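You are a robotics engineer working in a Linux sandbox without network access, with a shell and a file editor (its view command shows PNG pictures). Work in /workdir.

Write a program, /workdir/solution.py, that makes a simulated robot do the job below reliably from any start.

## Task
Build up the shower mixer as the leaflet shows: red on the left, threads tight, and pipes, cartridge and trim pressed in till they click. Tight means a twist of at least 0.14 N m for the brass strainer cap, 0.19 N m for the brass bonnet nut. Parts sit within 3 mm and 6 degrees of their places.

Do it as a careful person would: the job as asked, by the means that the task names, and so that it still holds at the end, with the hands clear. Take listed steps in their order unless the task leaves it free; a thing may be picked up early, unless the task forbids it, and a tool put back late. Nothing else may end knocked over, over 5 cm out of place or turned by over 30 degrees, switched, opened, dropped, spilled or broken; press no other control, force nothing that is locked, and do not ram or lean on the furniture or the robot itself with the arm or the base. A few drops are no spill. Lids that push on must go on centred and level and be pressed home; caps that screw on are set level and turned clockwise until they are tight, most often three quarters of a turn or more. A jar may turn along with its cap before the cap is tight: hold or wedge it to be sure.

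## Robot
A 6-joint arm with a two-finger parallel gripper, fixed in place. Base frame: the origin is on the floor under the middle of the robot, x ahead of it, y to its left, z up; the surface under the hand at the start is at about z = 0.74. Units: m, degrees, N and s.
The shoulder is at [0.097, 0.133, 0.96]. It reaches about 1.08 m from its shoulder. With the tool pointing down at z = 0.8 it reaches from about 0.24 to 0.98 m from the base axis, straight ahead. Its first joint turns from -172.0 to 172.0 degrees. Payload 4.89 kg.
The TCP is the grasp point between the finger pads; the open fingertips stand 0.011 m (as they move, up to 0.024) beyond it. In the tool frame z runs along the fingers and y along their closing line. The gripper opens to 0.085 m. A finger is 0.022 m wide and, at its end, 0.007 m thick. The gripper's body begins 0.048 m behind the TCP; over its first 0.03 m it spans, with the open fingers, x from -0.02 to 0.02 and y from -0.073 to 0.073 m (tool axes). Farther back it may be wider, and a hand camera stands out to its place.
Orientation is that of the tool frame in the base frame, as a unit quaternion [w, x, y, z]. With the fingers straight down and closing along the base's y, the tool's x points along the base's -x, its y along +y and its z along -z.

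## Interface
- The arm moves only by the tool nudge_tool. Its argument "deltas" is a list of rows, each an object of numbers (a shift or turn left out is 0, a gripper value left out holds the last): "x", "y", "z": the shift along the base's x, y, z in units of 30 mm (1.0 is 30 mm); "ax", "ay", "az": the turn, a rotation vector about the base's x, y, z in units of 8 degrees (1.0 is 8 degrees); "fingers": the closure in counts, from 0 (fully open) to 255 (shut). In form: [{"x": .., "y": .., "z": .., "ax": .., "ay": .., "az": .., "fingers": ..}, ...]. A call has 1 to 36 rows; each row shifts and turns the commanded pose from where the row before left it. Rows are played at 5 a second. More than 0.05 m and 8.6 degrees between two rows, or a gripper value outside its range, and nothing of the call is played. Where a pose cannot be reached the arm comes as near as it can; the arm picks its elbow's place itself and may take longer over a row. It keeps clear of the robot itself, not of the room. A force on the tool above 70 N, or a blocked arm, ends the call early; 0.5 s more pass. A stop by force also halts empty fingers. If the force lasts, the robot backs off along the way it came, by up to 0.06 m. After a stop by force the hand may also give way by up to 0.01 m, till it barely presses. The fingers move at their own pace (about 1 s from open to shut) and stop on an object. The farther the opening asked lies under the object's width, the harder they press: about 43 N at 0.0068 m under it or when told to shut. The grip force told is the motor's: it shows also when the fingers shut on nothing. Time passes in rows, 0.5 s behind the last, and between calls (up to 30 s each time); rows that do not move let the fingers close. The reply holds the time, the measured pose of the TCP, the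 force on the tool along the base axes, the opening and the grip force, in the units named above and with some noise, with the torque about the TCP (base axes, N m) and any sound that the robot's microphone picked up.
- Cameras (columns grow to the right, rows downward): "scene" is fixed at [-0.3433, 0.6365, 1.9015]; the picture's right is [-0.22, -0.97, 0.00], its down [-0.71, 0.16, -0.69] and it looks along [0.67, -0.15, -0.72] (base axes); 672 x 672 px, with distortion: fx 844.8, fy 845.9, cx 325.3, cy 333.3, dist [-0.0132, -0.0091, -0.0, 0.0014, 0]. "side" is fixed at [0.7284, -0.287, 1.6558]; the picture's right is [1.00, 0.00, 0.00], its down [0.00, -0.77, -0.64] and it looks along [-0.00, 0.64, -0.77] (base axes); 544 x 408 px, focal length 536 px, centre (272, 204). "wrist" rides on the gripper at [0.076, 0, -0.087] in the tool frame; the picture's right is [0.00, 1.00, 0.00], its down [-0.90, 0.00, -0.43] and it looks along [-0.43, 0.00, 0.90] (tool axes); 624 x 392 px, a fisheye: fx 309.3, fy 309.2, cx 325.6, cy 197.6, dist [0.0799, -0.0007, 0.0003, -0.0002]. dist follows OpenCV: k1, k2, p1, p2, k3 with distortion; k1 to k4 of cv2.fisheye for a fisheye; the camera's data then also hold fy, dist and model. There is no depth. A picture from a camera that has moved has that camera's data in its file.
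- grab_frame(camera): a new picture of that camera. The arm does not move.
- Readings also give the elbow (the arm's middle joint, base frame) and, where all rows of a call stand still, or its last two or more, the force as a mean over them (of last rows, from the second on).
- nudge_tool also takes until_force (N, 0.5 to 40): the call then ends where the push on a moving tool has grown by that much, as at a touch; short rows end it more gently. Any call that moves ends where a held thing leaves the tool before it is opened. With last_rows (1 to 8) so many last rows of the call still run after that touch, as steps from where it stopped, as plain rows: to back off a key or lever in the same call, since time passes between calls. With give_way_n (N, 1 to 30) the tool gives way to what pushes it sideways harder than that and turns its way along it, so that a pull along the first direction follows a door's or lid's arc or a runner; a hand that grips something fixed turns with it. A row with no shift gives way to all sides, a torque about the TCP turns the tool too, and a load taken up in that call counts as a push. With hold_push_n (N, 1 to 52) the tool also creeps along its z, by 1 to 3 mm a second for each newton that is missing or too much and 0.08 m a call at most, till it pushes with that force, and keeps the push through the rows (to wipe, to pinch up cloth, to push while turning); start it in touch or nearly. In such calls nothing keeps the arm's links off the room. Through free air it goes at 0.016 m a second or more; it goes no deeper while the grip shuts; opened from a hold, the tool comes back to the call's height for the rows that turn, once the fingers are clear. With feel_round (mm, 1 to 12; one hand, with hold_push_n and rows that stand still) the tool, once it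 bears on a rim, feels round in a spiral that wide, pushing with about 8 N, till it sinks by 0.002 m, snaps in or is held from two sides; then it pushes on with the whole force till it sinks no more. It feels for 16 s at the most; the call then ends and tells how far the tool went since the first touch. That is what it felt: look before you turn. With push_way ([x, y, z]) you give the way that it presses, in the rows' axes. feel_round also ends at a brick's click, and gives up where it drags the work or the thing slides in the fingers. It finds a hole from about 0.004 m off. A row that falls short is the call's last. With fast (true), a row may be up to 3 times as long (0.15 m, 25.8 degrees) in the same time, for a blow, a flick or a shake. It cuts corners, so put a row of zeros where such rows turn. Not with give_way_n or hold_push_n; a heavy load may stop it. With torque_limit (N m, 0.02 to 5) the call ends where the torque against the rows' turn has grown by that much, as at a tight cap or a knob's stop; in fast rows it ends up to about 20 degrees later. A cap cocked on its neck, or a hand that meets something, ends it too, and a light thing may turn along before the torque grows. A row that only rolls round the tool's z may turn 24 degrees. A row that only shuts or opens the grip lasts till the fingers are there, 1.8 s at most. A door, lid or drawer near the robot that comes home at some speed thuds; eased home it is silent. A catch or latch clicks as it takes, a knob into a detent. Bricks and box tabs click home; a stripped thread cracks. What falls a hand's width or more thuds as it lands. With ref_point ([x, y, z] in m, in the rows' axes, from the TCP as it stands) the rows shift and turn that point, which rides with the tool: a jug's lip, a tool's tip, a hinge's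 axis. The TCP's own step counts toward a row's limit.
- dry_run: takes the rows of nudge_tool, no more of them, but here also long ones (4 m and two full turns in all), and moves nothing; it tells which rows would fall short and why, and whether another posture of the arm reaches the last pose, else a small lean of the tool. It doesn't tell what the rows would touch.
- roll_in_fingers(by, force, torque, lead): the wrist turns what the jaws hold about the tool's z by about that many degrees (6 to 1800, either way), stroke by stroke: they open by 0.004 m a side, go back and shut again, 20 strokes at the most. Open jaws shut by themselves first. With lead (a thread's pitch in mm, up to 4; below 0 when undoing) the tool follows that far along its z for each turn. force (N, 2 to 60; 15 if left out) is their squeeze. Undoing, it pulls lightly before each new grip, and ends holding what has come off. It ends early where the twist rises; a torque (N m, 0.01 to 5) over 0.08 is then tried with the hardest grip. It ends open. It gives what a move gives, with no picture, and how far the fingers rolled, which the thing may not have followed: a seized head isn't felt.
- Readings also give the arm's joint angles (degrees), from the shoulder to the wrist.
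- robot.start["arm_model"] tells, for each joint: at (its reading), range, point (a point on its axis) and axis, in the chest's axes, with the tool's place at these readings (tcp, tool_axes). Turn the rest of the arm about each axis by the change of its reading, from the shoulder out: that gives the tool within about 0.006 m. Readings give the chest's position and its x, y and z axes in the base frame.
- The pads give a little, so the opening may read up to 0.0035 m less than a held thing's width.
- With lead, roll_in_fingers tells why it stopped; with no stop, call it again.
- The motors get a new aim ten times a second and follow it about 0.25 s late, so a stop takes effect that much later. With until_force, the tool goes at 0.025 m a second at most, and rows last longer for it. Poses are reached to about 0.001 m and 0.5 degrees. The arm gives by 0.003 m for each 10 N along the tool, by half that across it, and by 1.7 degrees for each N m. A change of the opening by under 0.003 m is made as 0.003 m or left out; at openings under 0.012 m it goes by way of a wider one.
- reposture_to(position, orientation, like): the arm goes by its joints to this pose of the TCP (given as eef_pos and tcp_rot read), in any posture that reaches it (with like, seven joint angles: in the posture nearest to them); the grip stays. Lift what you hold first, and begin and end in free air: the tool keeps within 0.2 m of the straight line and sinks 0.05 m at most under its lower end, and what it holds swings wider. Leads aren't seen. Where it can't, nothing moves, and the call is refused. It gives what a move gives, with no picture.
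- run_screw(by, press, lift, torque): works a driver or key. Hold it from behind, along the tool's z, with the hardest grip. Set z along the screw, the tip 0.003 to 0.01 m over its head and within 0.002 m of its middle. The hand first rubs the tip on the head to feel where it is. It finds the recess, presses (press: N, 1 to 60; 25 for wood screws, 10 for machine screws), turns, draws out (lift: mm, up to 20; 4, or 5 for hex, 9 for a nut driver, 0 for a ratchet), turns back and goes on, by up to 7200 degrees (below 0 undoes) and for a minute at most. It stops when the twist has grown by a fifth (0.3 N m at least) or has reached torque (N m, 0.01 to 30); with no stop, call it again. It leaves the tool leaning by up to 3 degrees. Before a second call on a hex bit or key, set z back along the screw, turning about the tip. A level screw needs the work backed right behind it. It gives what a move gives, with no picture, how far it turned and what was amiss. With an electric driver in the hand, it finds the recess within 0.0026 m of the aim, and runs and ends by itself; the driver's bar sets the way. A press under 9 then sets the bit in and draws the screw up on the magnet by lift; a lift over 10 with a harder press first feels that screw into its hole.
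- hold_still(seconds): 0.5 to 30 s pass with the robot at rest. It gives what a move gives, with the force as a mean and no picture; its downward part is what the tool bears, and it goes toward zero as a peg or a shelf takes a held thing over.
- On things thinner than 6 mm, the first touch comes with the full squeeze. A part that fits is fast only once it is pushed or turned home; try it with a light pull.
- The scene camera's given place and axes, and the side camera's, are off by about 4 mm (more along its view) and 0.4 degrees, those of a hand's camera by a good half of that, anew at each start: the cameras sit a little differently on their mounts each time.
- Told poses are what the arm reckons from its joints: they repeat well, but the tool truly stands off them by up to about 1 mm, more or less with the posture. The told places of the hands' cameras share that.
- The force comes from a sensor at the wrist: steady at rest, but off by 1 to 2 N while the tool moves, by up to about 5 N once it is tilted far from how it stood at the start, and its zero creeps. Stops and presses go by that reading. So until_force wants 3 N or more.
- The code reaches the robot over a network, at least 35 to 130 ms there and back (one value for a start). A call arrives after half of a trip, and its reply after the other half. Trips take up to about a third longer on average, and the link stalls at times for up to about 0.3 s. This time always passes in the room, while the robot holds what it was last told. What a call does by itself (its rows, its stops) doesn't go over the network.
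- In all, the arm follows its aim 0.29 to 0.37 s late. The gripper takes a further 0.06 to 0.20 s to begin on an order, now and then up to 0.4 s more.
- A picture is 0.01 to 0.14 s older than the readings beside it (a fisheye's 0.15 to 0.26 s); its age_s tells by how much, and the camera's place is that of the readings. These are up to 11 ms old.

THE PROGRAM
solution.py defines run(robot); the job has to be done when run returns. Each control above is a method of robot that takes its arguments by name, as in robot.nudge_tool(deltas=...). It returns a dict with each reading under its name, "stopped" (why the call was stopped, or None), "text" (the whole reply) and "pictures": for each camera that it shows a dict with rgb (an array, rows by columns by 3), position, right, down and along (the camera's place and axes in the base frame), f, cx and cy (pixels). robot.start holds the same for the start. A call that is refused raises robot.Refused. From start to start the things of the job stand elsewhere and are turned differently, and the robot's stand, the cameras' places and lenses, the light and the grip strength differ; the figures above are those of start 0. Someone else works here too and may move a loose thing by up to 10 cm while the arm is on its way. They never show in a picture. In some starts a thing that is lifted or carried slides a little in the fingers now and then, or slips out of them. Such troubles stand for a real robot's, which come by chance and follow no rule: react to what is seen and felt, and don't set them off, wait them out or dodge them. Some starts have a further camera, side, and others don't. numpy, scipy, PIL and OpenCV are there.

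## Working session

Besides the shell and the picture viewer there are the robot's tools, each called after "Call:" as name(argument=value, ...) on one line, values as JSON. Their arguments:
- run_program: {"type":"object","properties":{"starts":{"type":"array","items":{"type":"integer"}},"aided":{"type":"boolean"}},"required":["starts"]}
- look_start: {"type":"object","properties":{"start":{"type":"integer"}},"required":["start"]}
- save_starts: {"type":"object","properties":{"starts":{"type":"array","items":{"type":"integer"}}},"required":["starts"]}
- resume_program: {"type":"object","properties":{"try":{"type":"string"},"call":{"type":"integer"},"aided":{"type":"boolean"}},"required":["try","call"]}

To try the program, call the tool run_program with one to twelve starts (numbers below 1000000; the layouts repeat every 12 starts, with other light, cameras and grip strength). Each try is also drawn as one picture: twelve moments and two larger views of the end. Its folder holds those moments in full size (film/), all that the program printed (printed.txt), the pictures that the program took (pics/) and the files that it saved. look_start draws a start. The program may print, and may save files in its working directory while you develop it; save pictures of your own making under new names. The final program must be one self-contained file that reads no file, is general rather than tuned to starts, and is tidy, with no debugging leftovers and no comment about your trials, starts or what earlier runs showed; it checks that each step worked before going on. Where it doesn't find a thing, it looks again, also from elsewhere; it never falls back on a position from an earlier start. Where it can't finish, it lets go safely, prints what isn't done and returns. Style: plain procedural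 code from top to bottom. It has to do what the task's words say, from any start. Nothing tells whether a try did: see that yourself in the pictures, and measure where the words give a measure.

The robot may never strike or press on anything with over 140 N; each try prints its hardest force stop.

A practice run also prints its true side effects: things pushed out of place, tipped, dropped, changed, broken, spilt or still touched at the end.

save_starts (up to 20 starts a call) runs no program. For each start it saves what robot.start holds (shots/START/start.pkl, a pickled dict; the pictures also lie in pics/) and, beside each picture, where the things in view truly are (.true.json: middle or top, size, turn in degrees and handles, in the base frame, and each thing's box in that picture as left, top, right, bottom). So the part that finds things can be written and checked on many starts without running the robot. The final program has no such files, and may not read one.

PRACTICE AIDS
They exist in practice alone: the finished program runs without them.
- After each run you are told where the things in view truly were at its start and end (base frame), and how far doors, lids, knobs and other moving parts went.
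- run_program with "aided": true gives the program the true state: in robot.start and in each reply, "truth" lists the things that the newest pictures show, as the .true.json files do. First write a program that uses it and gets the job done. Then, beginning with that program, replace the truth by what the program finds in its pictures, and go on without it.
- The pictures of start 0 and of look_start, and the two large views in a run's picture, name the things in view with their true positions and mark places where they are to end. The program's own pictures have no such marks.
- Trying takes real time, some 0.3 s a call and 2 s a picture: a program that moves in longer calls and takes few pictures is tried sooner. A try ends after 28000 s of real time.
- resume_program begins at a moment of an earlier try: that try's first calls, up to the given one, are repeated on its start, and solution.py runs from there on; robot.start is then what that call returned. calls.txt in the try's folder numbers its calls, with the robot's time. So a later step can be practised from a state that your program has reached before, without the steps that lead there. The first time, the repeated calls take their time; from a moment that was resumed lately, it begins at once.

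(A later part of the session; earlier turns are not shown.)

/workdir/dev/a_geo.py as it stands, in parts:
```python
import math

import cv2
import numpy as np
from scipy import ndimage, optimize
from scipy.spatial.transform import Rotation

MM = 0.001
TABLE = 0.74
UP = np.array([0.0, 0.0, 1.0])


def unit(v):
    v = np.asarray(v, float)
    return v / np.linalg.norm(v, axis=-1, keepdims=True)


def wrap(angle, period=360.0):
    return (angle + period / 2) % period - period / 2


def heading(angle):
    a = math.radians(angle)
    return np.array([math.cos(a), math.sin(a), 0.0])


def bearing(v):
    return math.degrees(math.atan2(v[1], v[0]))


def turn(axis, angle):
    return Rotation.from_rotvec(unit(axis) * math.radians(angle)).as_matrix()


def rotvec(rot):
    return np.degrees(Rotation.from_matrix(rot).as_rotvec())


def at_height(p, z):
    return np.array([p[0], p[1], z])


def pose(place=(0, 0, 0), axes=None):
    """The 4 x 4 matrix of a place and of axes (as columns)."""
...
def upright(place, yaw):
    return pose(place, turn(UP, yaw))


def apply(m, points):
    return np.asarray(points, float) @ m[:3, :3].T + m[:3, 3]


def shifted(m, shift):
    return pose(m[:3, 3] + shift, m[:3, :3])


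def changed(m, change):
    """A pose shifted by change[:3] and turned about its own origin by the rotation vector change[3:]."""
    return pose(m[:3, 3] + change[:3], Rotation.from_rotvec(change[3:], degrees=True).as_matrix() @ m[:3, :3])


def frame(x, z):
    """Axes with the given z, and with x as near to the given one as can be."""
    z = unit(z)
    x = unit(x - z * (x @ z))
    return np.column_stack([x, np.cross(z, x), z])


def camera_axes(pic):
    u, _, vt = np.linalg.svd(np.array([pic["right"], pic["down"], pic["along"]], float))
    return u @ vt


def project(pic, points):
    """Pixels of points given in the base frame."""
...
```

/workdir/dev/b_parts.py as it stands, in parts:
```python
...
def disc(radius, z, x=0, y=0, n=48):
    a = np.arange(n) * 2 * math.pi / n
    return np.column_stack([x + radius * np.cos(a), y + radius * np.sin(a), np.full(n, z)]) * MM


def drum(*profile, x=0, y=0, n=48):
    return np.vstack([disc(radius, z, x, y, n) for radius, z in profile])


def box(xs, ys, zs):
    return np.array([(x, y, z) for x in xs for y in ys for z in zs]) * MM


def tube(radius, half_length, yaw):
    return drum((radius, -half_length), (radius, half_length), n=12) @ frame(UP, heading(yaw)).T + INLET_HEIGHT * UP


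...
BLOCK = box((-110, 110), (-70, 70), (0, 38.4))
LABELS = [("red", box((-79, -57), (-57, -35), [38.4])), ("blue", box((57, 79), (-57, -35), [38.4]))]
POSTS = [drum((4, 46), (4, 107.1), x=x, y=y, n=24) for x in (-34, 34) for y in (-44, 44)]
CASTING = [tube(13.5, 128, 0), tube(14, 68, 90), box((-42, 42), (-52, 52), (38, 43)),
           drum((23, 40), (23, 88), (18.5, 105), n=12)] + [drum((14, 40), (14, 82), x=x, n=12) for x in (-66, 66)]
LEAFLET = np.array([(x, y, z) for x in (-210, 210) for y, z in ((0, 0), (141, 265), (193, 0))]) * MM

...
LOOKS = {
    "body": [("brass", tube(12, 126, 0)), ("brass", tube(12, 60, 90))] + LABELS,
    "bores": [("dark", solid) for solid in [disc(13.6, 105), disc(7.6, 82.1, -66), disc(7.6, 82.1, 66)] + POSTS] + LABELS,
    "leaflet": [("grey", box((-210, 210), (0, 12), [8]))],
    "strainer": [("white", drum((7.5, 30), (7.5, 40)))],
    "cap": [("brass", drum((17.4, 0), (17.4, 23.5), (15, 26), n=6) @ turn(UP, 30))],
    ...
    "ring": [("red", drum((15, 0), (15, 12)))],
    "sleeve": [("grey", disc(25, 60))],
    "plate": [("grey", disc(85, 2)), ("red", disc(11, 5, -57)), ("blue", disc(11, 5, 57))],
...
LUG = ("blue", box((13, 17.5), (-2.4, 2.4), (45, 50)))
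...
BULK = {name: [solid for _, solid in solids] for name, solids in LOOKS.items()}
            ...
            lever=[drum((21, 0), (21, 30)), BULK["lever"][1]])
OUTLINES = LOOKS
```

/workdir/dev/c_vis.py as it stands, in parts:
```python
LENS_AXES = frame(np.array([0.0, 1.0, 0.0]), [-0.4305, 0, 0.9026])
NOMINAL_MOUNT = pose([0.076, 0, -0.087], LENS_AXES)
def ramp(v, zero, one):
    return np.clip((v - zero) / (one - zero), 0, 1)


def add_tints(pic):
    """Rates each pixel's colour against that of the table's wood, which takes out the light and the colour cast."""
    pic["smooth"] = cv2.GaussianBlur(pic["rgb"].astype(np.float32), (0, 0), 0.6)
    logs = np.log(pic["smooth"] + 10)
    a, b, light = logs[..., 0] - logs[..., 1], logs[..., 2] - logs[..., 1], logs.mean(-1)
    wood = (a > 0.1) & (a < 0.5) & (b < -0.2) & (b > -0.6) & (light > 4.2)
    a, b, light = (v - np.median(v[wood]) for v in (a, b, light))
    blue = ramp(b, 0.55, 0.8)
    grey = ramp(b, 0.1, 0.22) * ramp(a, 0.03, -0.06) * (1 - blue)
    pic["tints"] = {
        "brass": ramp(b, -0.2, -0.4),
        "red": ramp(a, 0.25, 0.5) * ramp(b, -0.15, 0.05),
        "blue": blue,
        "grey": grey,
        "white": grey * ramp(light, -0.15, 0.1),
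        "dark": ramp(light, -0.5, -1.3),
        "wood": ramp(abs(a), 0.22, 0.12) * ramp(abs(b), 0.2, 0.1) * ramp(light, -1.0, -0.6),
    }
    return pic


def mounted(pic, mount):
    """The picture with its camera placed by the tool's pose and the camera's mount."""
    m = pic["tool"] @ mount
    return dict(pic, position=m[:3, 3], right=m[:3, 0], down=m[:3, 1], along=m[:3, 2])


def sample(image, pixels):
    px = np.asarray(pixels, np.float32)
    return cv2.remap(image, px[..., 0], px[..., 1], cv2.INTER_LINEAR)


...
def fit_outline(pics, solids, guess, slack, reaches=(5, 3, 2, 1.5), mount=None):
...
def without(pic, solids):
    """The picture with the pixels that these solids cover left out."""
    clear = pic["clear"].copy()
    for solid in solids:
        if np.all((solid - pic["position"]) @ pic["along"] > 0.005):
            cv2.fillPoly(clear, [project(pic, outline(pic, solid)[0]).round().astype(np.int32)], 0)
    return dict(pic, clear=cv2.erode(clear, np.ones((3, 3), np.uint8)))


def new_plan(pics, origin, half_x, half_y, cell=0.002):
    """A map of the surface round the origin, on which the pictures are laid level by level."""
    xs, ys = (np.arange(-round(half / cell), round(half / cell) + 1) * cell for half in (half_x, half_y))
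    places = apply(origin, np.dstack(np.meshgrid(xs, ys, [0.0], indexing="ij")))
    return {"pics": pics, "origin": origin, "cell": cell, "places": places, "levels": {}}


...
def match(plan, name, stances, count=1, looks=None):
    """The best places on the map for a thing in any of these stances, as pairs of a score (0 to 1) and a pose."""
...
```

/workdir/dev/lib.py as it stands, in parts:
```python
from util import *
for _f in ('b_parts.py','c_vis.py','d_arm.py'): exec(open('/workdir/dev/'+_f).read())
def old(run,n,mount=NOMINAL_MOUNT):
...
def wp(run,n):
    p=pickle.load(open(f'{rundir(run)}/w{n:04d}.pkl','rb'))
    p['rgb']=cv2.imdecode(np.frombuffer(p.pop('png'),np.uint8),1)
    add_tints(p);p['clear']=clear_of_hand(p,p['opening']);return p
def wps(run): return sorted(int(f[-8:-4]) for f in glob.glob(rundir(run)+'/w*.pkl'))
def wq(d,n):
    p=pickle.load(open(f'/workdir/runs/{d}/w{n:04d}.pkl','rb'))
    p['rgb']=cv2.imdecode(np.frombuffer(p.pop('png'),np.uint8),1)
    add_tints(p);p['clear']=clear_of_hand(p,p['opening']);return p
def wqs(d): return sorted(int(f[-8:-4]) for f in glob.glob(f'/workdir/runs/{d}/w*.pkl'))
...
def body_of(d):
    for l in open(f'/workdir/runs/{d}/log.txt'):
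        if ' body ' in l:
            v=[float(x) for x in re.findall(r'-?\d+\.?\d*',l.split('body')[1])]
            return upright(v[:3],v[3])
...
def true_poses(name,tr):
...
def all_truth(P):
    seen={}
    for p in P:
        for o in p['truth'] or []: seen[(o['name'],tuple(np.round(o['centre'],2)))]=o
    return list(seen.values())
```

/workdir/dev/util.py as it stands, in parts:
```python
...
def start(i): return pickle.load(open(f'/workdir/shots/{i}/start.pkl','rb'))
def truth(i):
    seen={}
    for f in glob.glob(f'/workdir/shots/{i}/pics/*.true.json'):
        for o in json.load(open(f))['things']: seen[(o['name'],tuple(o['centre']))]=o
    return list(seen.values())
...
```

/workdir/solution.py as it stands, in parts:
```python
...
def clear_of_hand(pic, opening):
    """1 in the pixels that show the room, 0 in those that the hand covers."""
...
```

```bash
cd /workdir/dev
python - <<'EOF'
s=open('/workdir/dev/b_parts.py').read()
s=s.replace('''LEAFLET = np.array([(x, y, z) for x in (-210, 210) for y, z in ((0, 0), (141, 265), (193, 0))]) * MM''','''LEAFLET = [box((-210, 210), (14.1 * k, 193), (0, 26.5 * (k + 1))) for k in range(10)]''')
s=s.replace('''"body": [("brass", tube(12, 126, 0)), ("brass", tube(12, 60, 90))] + LABELS,''','''"body": [("brass", box((-126, 126), (-14, 14), [56]))] + LABELS,''')
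s=s.replace('''"sleeve": [("grey", disc(25, 60))],''','''"sleeve": [("grey", disc(25, 60)), ("dark", disc(22.5, 60))],''')
s=s.replace("OUTLINES = LOOKS\n",'''
# The score that a clear sight of each part gets on the map.
PAR = {"strainer": 0.78, "cap": 0.68, "red pipe": 0.82, "blue pipe": 0.82, "cartridge": 0.62, "nut": 0.68, "ring": 0.68,
       "sleeve": 0.25, "plate": 0.6, "lever": 0.5, "button": 0.82}


def stances(name):
    """The poses in which a part can rest on the level z = 0, about the origin."""
    period = {"cap": 60, "plate": 360, "lever": 360}.get(name, 1)
    found = [] if "pipe" in name else [upright((0, 0, 0), yaw) for yaw in range(0, period, 6)]
    if name in ("red pipe", "blue pipe", "cartridge"):
        _, radius, length = np.vstack(BULK[name]).max(0)
        lying = pose((-length / 2, 0, radius), turn(ACROSS, 90))
        found += [upright((0, 0, 0), yaw) @ lying for yaw in range(0, 180 if "pipe" in name else 360, 6)]
    return found


def cloud(solids, step=0.006):
    """Points that fill the solids."""
    points = list(solids)
    for solid in solids:
        ticks = [np.linspace(low, high, 2 + int((high - low) / step)) for low, high in zip(solid.min(0), solid.max(0))]
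        grid = np.stack(np.meshgrid(*ticks), -1).reshape(-1, 3)
        faces = ConvexHull(solid).equations
        points.append(grid[np.max(grid @ faces[:, :3].T + faces[:, 3], 1) < 1e-6])
    return np.vstack(points)
''')
open('/workdir/dev/b_parts.py','w').write(s)
s=open('/workdir/dev/a_geo.py').read()
s=s.replace("from scipy import ndimage, optimize\n","from scipy.spatial import ConvexHull\n").replace("UP = np.array([0.0, 0.0, 1.0])\n","UP = np.array([0.0, 0.0, 1.0])\nACROSS = np.array([0.0, 1.0, 0.0])\n")
open('/workdir/dev/a_geo.py','w').write(s)
EOF
cat > t15.py <<'EOF'
from lib import *
import time
for i in range(12):
    t0=time.time();S=start(i);B0=body_of(f'013_start{i+12}')
    p=add_tints(dict(S['pictures']['scene']));p['clear']=np.ones(p['rgb'].shape[:2],np.float32)
    plan=new_plan([p],pose((0.5,0,TABLE)),0.55,0.8,0.004)
    c=match(plan,'body',[upright((0,0,0),y) for y in range(0,360,4)],6);s,B=c[0]
    far=[round(s2,2) for s2,T in c if np.linalg.norm((T-B)[:3,3])>0.03]
    L=match(new_plan([p],B,0.4,0.45,0.004),'leaflet',[upright((0,0,0),y) for y in range(-16,17,2)],1)[0]
    o=[o for o in truth(i) if o['name']=='leaflet'][0]
    print(i,round(s,2),far[:1],(B-B0)[:2,3].round(3),round(wrap(bearing(B[:3,0])-bearing(B0[:3,0])),1),'leaflet',round(L[0],2),apply(np.linalg.inv(L[1]),o['centre']).round(3),round(wrap(o['yaw']-bearing(L[1][:3,0])),1),round(time.time()-t0,1))
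out=[]
for n in range(12,24):
    d=f'013_start{n}';P=[wq(d,k) for k in wqs(d)[4:16]];tr=all_truth(P);B=body_of(d)
    P=[without(p,[apply(B,s) for s in CASTING+POSTS+[l[1] for l in LABELS]]) for p in P]
    plan=new_plan(P,B,0.62,0.36);U=true_poses('sleeve',tr)[0]
    out.append([(round(float(s),2),round(float(np.linalg.norm((T-U)[:2,3])*1000))) for s,T in match(plan,'sleeve',stances('sleeve'),2)])
print(out)
EOF
python t15.py
```

```text
Traceback (most recent call last):
  File "/workdir/dev/t15.py", line 10, in <module>
    o=[o for o in truth(i) if o['name']=='leaflet'][0]
      ~~~~~~~~~~~~~~~~~~~~~~~~~~~~~~~~~~~~~~~~~~~~~^^^
IndexError: list index out of range
```

```bash
cd /workdir/dev; sed -i "s/o=\[o for o in truth(i) if o\['name'\]=='leaflet'\]\[0\]/o=[o for o in all_truth([wq(f'013_start{i+12}',k) for k in wqs(f'013_start{i+12}')[12:16]]) if o['name']=='leaflet'][0]/" t15.py; python t15.py
```

```text
0 0.27 [np.float64(0.12)] [-0.004  0.005] 1.1 leaflet 0.41 [-0.02   0.098  0.133] 1.0 1.9
1 0.27 [np.float64(0.15)] [-0.01   0.013] 0.8 leaflet 0.42 [-0.392  0.741  0.133] -3.0 1.9
2 0.2 [np.float64(0.15)] [0.011 0.002] 1.1 leaflet 0.41 [-0.014  0.091  0.133] 0.0 1.9
3 0.3 [np.float64(0.11)] [0.001 0.002] 0.9 leaflet 0.46 [0.001 0.095 0.133] 0.0 1.8
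4 0.31 [np.float64(0.13)] [-0.006 -0.005] 0.9 leaflet 0.42 [-0.018  0.108  0.133] 1.0 1.7
5 0.23 [np.float64(0.15)] [0.002 0.006] 1.2 leaflet 0.45 [0.005 0.091 0.133] 0.0 1.8
6 0.18 [np.float64(0.14)] [ 0.    -0.007] 1.0 leaflet 0.37 [-0.004  0.104  0.133] -1.0 1.7
7 0.25 [np.float64(0.11)] [-0.006  0.   ] -0.2 leaflet 0.39 [-0.001  0.099  0.133] 1.0 1.8
8 0.27 [np.float64(0.12)] [ 0.019 -0.002] 0.9 leaflet 0.44 [-0.008  0.084  0.133] -1.0 1.9
9 0.29 [np.float64(0.11)] [ 0.001 -0.01 ] 1.1 leaflet 0.41 [-0.011  0.112  0.133] 0.0 2.0
10 0.23 [np.float64(0.12)] [ 0.006 -0.006] 1.1 leaflet 0.38 [-0.006  0.099  0.133] 1.0 1.9
11 0.28 [np.float64(0.11)] [-0.005  0.006] 0.9 leaflet 0.42 [0.006 0.096 0.133] 1.0 2.0
[[(0.32, 1), (0.14, 890)], [(0.28, 0), (0.1, 742)], [(0.34, 1), (0.14, 888)], [(0.39, 1), (0.09, 389)], [(0.27, 1), (0.09, 538)], [(0.38, 2), (0.08, 844)], [(0.39, 1), (0.08, 560)], [(0.23, 1), (0.07, 255)], [(0.31, 2), (0.13, 529)], [(0.31, 1), (0.13, 302)], [(0.23, 1), (0.14, 363)], [(0.33, 1), (0.08, 14)]]
```

```bash
cd /workdir/dev
python - <<'EOF'
s=open('/workdir/dev/b_parts.py').read()
s=s.replace('"sleeve": 0.25,','"sleeve": 0.3,')
open('/workdir/dev/b_parts.py','w').write(s)
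EOF
cat > d_arm.py <<'EOF'


# The arm. ARM holds its measures, its last reply, the tool's pose as read and as commanded, and the part in the hand.

ARM = {"held": None, "clicks": 0}
FULL_OPEN = 0.0853
GIVE = 0.0003
ROLL_LIMIT = 166


class Setback(Exception):
    """A step went otherwise than planned."""


def note(reply):
    w, x, y, z = reply["tcp_rot"]
    ARM.update(reply=reply, tool=pose(reply["eef_pos"], Rotation.from_quat([x, y, z, w]).as_matrix()))
    ARM["clicks"] += any(word in row for row in reply["text"].split("\n") if "heard" in row for word in ("snap", "click"))
    part = ARM["held"]
    if part and (reply["opening"] < part["width"] - 0.008 or "left the tool" in (reply["stopped"] or "")):
        ARM.update(held=None, aim=ARM["tool"])
        raise Setback(f"the {part['name']} slipped out of the fingers")
    return reply


def connect(robot):
    """Takes the arm's measures from its model and notes where it stands."""
    model = robot.start["arm_model"]
    base, _, shoulder, elbow, wrist, hand, flange = np.array(model["point"], float)
    across = np.array(model["axis"][1])
    ARM.update(robot=robot, mount=NOMINAL_MOUNT, base=base + robot.start["chest position"],
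               offset=(hand - base) @ across, link=abs((flange - hand) @ model["axis"][5]),
               stem=(model["tcp"] - hand) @ model["axis"][6], upper=np.linalg.norm(np.cross(elbow - shoulder, across)),
               fore=np.linalg.norm(np.cross(wrist - elbow, across)))
    note(robot.start)
    ARM["aim"] = ARM["tool"]


def wrist_of(place, z):
    """For a TCP and a tool axis: the wrist's three centres, and the tool's x when the last joint reads zero."""
    hand = place - ARM["stem"] * z
    out = hand - ARM["base"]
    across = heading(bearing(out) + math.degrees(math.acos(min(ARM["offset"] / math.hypot(*out[:2]), 1))))
    link = unit(np.cross(z, across))
    knee = hand - ARM["link"] * link
    return [hand, knee, knee - ARM["offset"] * across], -link


def spare_reach(tool):
    wrist = wrist_of(tool[:3, 3], tool[:3, 2])[0][2]
    return ARM["upper"] + ARM["fore"] - 0.008 - np.linalg.norm(wrist - ARM["base"])


def roll_of(tool):
    zero = wrist_of(tool[:3, 3], tool[:3, 2])[1]
    return math.degrees(math.atan2(np.cross(zero, tool[:3, 0]) @ tool[:3, 2], zero @ tool[:3, 0]))


def rolled(place, z, roll):
    z = unit(z)
    return pose(place, frame(turn(z, roll) @ wrist_of(place, z)[1], z))


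def within_reach(tool):
    while spare_reach(tool) < 0:
        tool = shifted(tool, -0.003 * heading(bearing(tool[:3, 3] - ARM["base"])))
    return tool


def arm_points(tool):
    """Points on the underside of the wrist and the forearm."""
    centres = wrist_of(tool[:3, 3], tool[:3, 2])[0]
    back = ARM["base"] - centres[2]
    span = np.linalg.norm(back)
    rise = math.acos(min((ARM["fore"] ** 2 + span ** 2 - ARM["upper"] ** 2) / (2 * ARM["fore"] * span), 1))
    centres.append(centres[2] + ARM["fore"] * turn(np.cross(back, UP), math.degrees(rise)) @ unit(back))
    spine = np.vstack([np.linspace(a, b, n) for a, b, n in zip(centres, centres[1:], (4, 4, 10))])
    return (spine[:, None] + np.vstack([disc(45, -30, n=8), [0, 0, -0.055]])).reshape(-1, 3)


def tip(opening):
    """How far the fingertips stand beyond the TCP."""
    return np.interp(opening, [0.018, 0.031, 0.045, 0.0585, 0.072, 0.0853], [24.3, 23.7, 21.9, 19.5, 16, 11.1]) * MM


def finger_solids(opening):
    half, end = opening / 2 / MM, tip(opening) / MM
    pad = box((-11, 11), (half, half + 7.5), (end - 38, end))
    knuckle = np.vstack([box((-14, 14), (half + 1, half + 13), [end - 33]),
                         box((-19.5, 19.5), (half - 2, half + 27), [end - 48]),
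                         box((-19.5, 19.5), (8, 40 + 0.8 * half), [-78])])
    return [solid * (1, side, 1) for solid in (pad, knuckle) for side in (1, -1)]


@functools.lru_cache(maxsize=None)
def hand_points(opening):
    housing = [drum((38, -78), (44, -130), n=12), box((-58, 100), (-25, 25), (-78, -125))]
    return np.vstack([cloud(finger_solids(opening)), cloud(housing, 0.009)])


def apart(a, b):
    return np.linalg.norm(a[:3, 3] - b[:3, 3]), np.linalg.norm(rotvec(b[:3, :3] @ a[:3, :3].T))


def line(start, goal, step=0.045, turn_step=8.0):
    """The poses of a straight move."""
    change = np.r_[goal[:3, 3] - start[:3, 3], rotvec(goal[:3, :3] @ start[:3, :3].T)]
    distance, angle = apart(start, goal)
    n = max(1, math.ceil(distance / step), math.ceil(angle / turn_step))
    return [changed(start, change * k / n) for k in range(1, n + 1)]


def follow(path, opening=None, **options):
    """Plays the poses as rows. Tells whether they ran to their end."""
    for first in range(0, len(path), 36):
        rows = []
        for goal in path[first:first + 36]:
            shift, spin = goal[:3, 3] - ARM["aim"][:3, 3], rotvec(goal[:3, :3] @ ARM["aim"][:3, :3].T)
            rows.append(dict(zip(("x", "y", "z", "ax", "ay", "az"), np.r_[shift / 0.03, spin / 8].round(5).tolist())))
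            if opening is not None:
                rows[-1]["fingers"] = float(np.clip(255 * (1 - opening / FULL_OPEN), 0, 255))
            ARM["aim"] = goal
        reply = note(ARM["robot"].nudge_tool(deltas=rows, **options))
        if reply["stopped"] or "out of reach" in reply["text"]:
            ARM["aim"] = ARM["tool"]
            return False
    return True


def move(goal, step=0.045, **options):
    return follow(line(ARM["aim"], goal, step) + [goal], **options)


def advance(shift, step=0.015, **options):
    return move(shifted(ARM["aim"], shift), step, **options)


def spin(angle, step=23, **options):
    """Rolls the tool about its own axis; pointing down, a positive angle is clockwise."""
    return follow(line(ARM["aim"], ARM["aim"] @ upright((0, 0, 0), angle / 2), turn_step=step)
                  + line(*(ARM["aim"] @ upright((0, 0, 0), a) for a in (angle / 2, angle)), turn_step=step), **options)


def settle(goal, within=0.0004, tries=7, way=-UP):
    """Goes to a pose and corrects what the joints leave over; they only answer to steps of about a millimetre."""
    if max(np.divide(apart(ARM["aim"], goal), (0.0001, 0.05))) > 1:
        move(goal, 0.01)
    for k in range(tries):
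        distance, angle = apart(ARM["tool"], goal)
        if distance > 0.01 or angle > 5:
            raise Setback("the hand did not get to its place")
        if distance < within * (1 + 0.1 * k) and angle < 0.45:
            break
        miss = np.r_[goal[:3, 3] - ARM["tool"][:3, 3], rotvec(goal[:3, :3] @ ARM["tool"][:3, :3].T)]
        ARM["aim"] = changed(goal, -miss * (1 if distance > 0.001 or angle > 0.45 else 0.6))
        follow([shifted(goal, -0.002 * way), goal, goal])


def set_fingers(opening):
    follow([ARM["aim"]] * 2, opening=opening)


def force():
    """The mean force on the tool at rest."""
    return np.array(note(ARM["robot"].hold_still(seconds=0.5))["mean force"])


def ease(way, tare):
    """Backs off until the tool barely pushes."""
    for _ in range(4):
        push = (tare - force()) @ way
        ARM["aim"] = ARM["tool"]
        if push < 3:
            break
        advance(-way * 0.8 * push * GIVE)


def take_picture():
    """A picture from the hand's camera, without the pixels that the fingers cover."""
    pic = prepared(ARM["robot"].grab_frame(camera="wrist")["pictures"]["wrist"])
    pic["tool"] = pose(ARM["tool"][:3, 3], camera_axes(pic).T @ LENS_AXES.T)
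    fingers = [apply(pic["tool"], solid) for solid in finger_solids(ARM["reply"]["opening"])]
    return without(mounted(pic, ARM["mount"]), fingers)
EOF
python - <<'EOF'
s=open('/workdir/dev/c_vis.py').read()
s=s.replace('''def add_tints(pic):
    """Rates each pixel's colour against that of the table's wood, which takes out the light and the colour cast."""
''','''def prepared(pic):
    """Rates each pixel's colour against that of the table's wood, which takes out the light and the colour cast."""
    pic = dict(pic, clear=np.pad(np.ones(np.subtract(pic["rgb"].shape[:2], 6), np.float32), 3))
''')
s=s.replace('''        "wood": ramp(abs(a), 0.22, 0.12) * ramp(abs(b), 0.2, 0.1) * ramp(light, -1.0, -0.6),
''','')
s=s.replace('''        if np.all((solid - pic["position"]) @ pic["along"] > 0.005):''','''        if np.all(unit(solid - pic["position"]) @ pic["along"] > 0.1):''')
open('/workdir/dev/c_vis.py','w').write(s)
s=open('/workdir/dev/a_geo.py').read()
s=s.replace("import math\n","import functools\nimport math\n")
open('/workdir/dev/a_geo.py','w').write(s)
s=open('/workdir/dev/lib.py').read()
s=s.replace("add_tints(p);p['clear']=clear_of_hand(p,p['opening']);return p","p=prepared(p);return without(p,[apply(p['tool'],s) for s in finger_solids(p['opening'])])")
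s=s.replace("('b_parts.py','c_vis.py','d_arm.py')","('b_parts.py','c_vis.py','d_arm.py','e_world.py','f_handle.py','g_fit.py')")
open('/workdir/dev/lib.py','w').write(s)
EOF
cat > e_world.py <<'EOF'


# The table. WORLD holds the poses of the body and the leaflet, and the loose and the fitted parts with theirs.

WORLD = {"body": None, "leaflet": None, "loose": [], "fitted": [], "failed grips": [], "taken spots": []}
CELL, MAP_CORNER, MAP_SIZE = 0.002, np.array([-0.4, -1.1]), 1100


def solids_of(parts):
    return [apply(part["pose"], solid) for part in parts for solid in BULK[part["name"]]]


def middle_of(part):
    points = np.vstack(BULK[part["name"]][:1 if part["name"] == "lever" else None])
    return apply(part["pose"], (points.min(0) + points.max(0)) / 2)


def is_standing(part):
    return part["pose"][2, 2] > 0.9


def mixer_solids():
    return [apply(WORLD["body"], solid) for solid in CASTING + POSTS + [s for _, s in LABELS]] + solids_of(WORLD["fitted"])


def obstacles(*leaving_out):
    leaflet = [] if WORLD["leaflet"] is None else [apply(WORLD["leaflet"], solid) for solid in LEAFLET]
    loose = [part for part in WORLD["loose"] if not any(part is other for other in leaving_out)]
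    return [apply(WORLD["body"], BLOCK)] + mixer_solids() + leaflet + solids_of(loose)


def cells(points):
    return np.clip((points[..., :2] - MAP_CORNER) / CELL, 0, MAP_SIZE - 1).round().astype(np.int32)


def relief(solids, margin):
    """A map of the heights of these solids, each grown by the margin."""
    heights = np.full((MAP_SIZE, MAP_SIZE), TABLE - MM, np.float32)
    for solid in sorted(solids, key=lambda points: points[:, 2].max()):
        corners, top = cv2.convexHull(cells(solid)), solid[:, 2].max() + margin
        cv2.fillConvexPoly(heights, corners, top)
        cv2.polylines(heights, [corners], True, top, max(2 * round(margin / CELL), 1))
    return heights


def sunk(points, heights):
    """How far the deepest of the points lies under the map; less than zero where all are clear."""
    at = cells(points)
    return np.max(heights[at[..., 1], at[..., 0]] - points[..., 2])


def load_points(opening):
    """The hand and what it holds, in the tool's frame."""
    part, hand = ARM["held"], hand_points(round(opening, 3))
    return np.vstack([hand, apply(part["grip"], cloud(BULK[part["name"]]))]) if part else hand


def travel(goal, opening=None):
    """Goes to the goal over everything in the way. The last joint never passes its stop, nor does the arm overreach."""
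    start, heights = ARM["aim"], relief(obstacles(), 0.025)
    points = np.vstack([load_points(ARM["reply"]["opening"]), load_points(opening or ARM["reply"]["opening"])])
    ends = [np.r_[m[:3, 3], m[:3, 2], roll_of(m)] for m in (start, goal)]
    count = 2 + int(max(abs(ends[1][6] - ends[0][6]) / 7.5, apart(start, goal)[0] / 0.035, apart(start, goal)[1] / 7))
    marks = [within_reach(rolled(v[:3], v[3:6], v[6])) for v in np.linspace(*ends, count)]
    floor = np.maximum(heights, TABLE + 0.02)
    needs = np.array([m[2, 3] + max(sunk(np.vstack([apply(m, points), arm_points(m)]), floor), 0) for m in marks])
    steps = np.arange(count)
    levels = np.max(needs - 0.02 * np.maximum(abs(steps[:, None] - steps) - 1, 0), 1)
    marks = [start] + [within_reach(pose(at_height(m[:3, 3], z), m[:3, :3])) for m, z in zip(marks, levels)] + [goal]
    path = [m for a, b in zip(marks, marks[1:]) for m in line(a, b, 0.048, 8.4)]
    if not follow(path + [goal] * 2, opening=opening):
        raise Setback("the arm was stopped on its way")


def view_pose(target, height, roll):
    """A tool pose that has the target in the middle of what the camera sees above the fingers."""
    z, sight = -UP, unit(NOMINAL_MOUNT[:3, :3] @ (0, -0.2, 1))
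    for _ in range(40):
        tool = rolled(target, z, roll)
        along = tool[:3, :3] @ sight
        tool = shifted(tool, along * height / along[2] - tool[:3, :3] @ NOMINAL_MOUNT[:3, 3])
        if spare_reach(tool) > 0.01:
            break
        z = unit(z + 0.03 * heading(bearing(target - ARM["base"])))
    return tool


def look_from(tool):
    """Takes a picture from this pose, or from over it where something is in the way."""
    points = np.vstack([apply(tool, hand_points(FULL_OPEN)), arm_points(tool)])
    travel(within_reach(shifted(tool, UP * max(sunk(points, relief(obstacles(), 0.025)), 0))), FULL_OPEN)
    return take_picture()


def turned_about_up(yaws):
    return [upright((0, 0, 0), yaw) for yaw in yaws]


def measure_body(guess):
    """Looks into the body from four sides, which tells its pose and how the camera sits on the hand."""
    WORLD["body"] = guess
    pics = [look_from(pose(guess[:3, 3] + 0.16 * UP, frame(guess[:3, :3] @ heading(side), -UP)))
            for side in (150, -130, -50, 30)]
    ports = [(tint, solid) for tint, solid in LOOKS["bores"] if not any(solid is post for post in POSTS)]
    body = match(new_plan(pics, guess, 0.14, 0.11), "body", turned_about_up(range(-8, 9)), looks=ports)[0][1]
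    body, quality, mount = fit_outline(pics, LOOKS["bores"], body, (5, 5, 0, 0, 0, 3), (8, 5, 3, 2, 1.5), NOMINAL_MOUNT)
    if quality > 0.35:
        WORLD["body"], ARM["mount"] = body, mount
    return quality > 0.35


def find_body():
    pics = [prepared(pic) for camera, pic in ARM["robot"].start["pictures"].items() if camera == "scene"]
    for attempt in range(3):
        plan = new_plan(pics, pose((0.5, 0, TABLE)), 0.55, 0.8, 0.004)
        if measure_body(match(plan, "body", turned_about_up(range(0, 360, 4)))[0][1]):
            return
        pics = [look_from(view_pose(at_height(0.65 * heading(side), TABLE), 0.5, 30 * attempt)) for side in (-45, -15, 15, 45)]
    raise Setback("the mixer's body was not found")


def looks_of(part):
    return LOOKS[part["name"]] + [LUG] * (part["name"] == "cartridge" and part.get("lug known", False))


def refine(part, pics, reaches=(5, 3, 2, 1.5)):
    """Fits a resting part's outline to the pictures. Tells which share of the outline was seen."""
    has_yaw = part["name"] in ("cap", "plate", "lever") or not is_standing(part) or part.get("lug known", False)
    tilts = (4, 4, 4) if part["name"] == "plate" else (0, 0, 0) if is_standing(part) else (0.5, 0, 0)
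    where, quality, _ = fit_outline(pics, looks_of(part), part["pose"], (3, 3, *tilts, 4 * has_yaw), reaches)
    if quality > 0.25:
        part["pose"] = where
    return quality


def identify(pics, wanted):
    """Finds the wanted parts on the table: the best matches first, and no doubtful one where another thing is."""
    pics = [without(pic, mixer_solids()) for pic in pics]
    plan = new_plan(pics, WORLD["body"], 0.62, 0.38)
    if WORLD["leaflet"] is None:
        behind = new_plan(pics, WORLD["body"] @ pose((0, 0.25, 0)), 0.4, 0.15)
        WORLD["leaflet"] = match(behind, "leaflet", turned_about_up(range(-20, 21, 2)))[0][1]
    WORLD["loose"], wanted = [], list(wanted)
    found = [(score / PAR[name], name, where) for name in sorted(set(wanted))
             for score, where in match(plan, name, stances(name), 6)]
    for rating, name, where in sorted(found, key=lambda entry: -entry[0]):
        part = {"name": name, "pose": where}
        if name not in wanted or rating < 0.5:
            continue
        if rating < 0.85 and sunk(at_height(middle_of(part), TABLE), relief(obstacles(), 0.004)) > 0:
            continue
        showing = [pic for pic in pics if sample(pic["clear"], project(pic, [[middle_of(part)]]))[0, 0] > 0.5]
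        refine(part, sorted(showing, key=lambda pic: np.linalg.norm(pic["position"] - where[:3, 3]))[:4] or pics)
        wanted.remove(name)
        WORLD["loose"].append(part)
    return wanted


def survey(wanted):
    """Looks the table over for the wanted parts, and again from elsewhere as long as one is missing."""
    pics = []
    for roll in (0, 60, -60):
        for k, y in enumerate((-0.22, 0, 0.2)):
            for x in (-0.42, -0.14, 0.14, 0.42)[::(-1) ** k]:
                pics.append(look_from(view_pose(apply(WORLD["body"], (x, y, 0)), 0.38, roll)))
        missing = identify(pics, wanted)
        if not missing:
            break
    WORLD["taken spots"] += [part["pose"][:3, 3] for part in WORLD["loose"] if part["name"] == "plate"][:not WORLD["fitted"]]
    return missing
EOF
```

```text
(no output)
```

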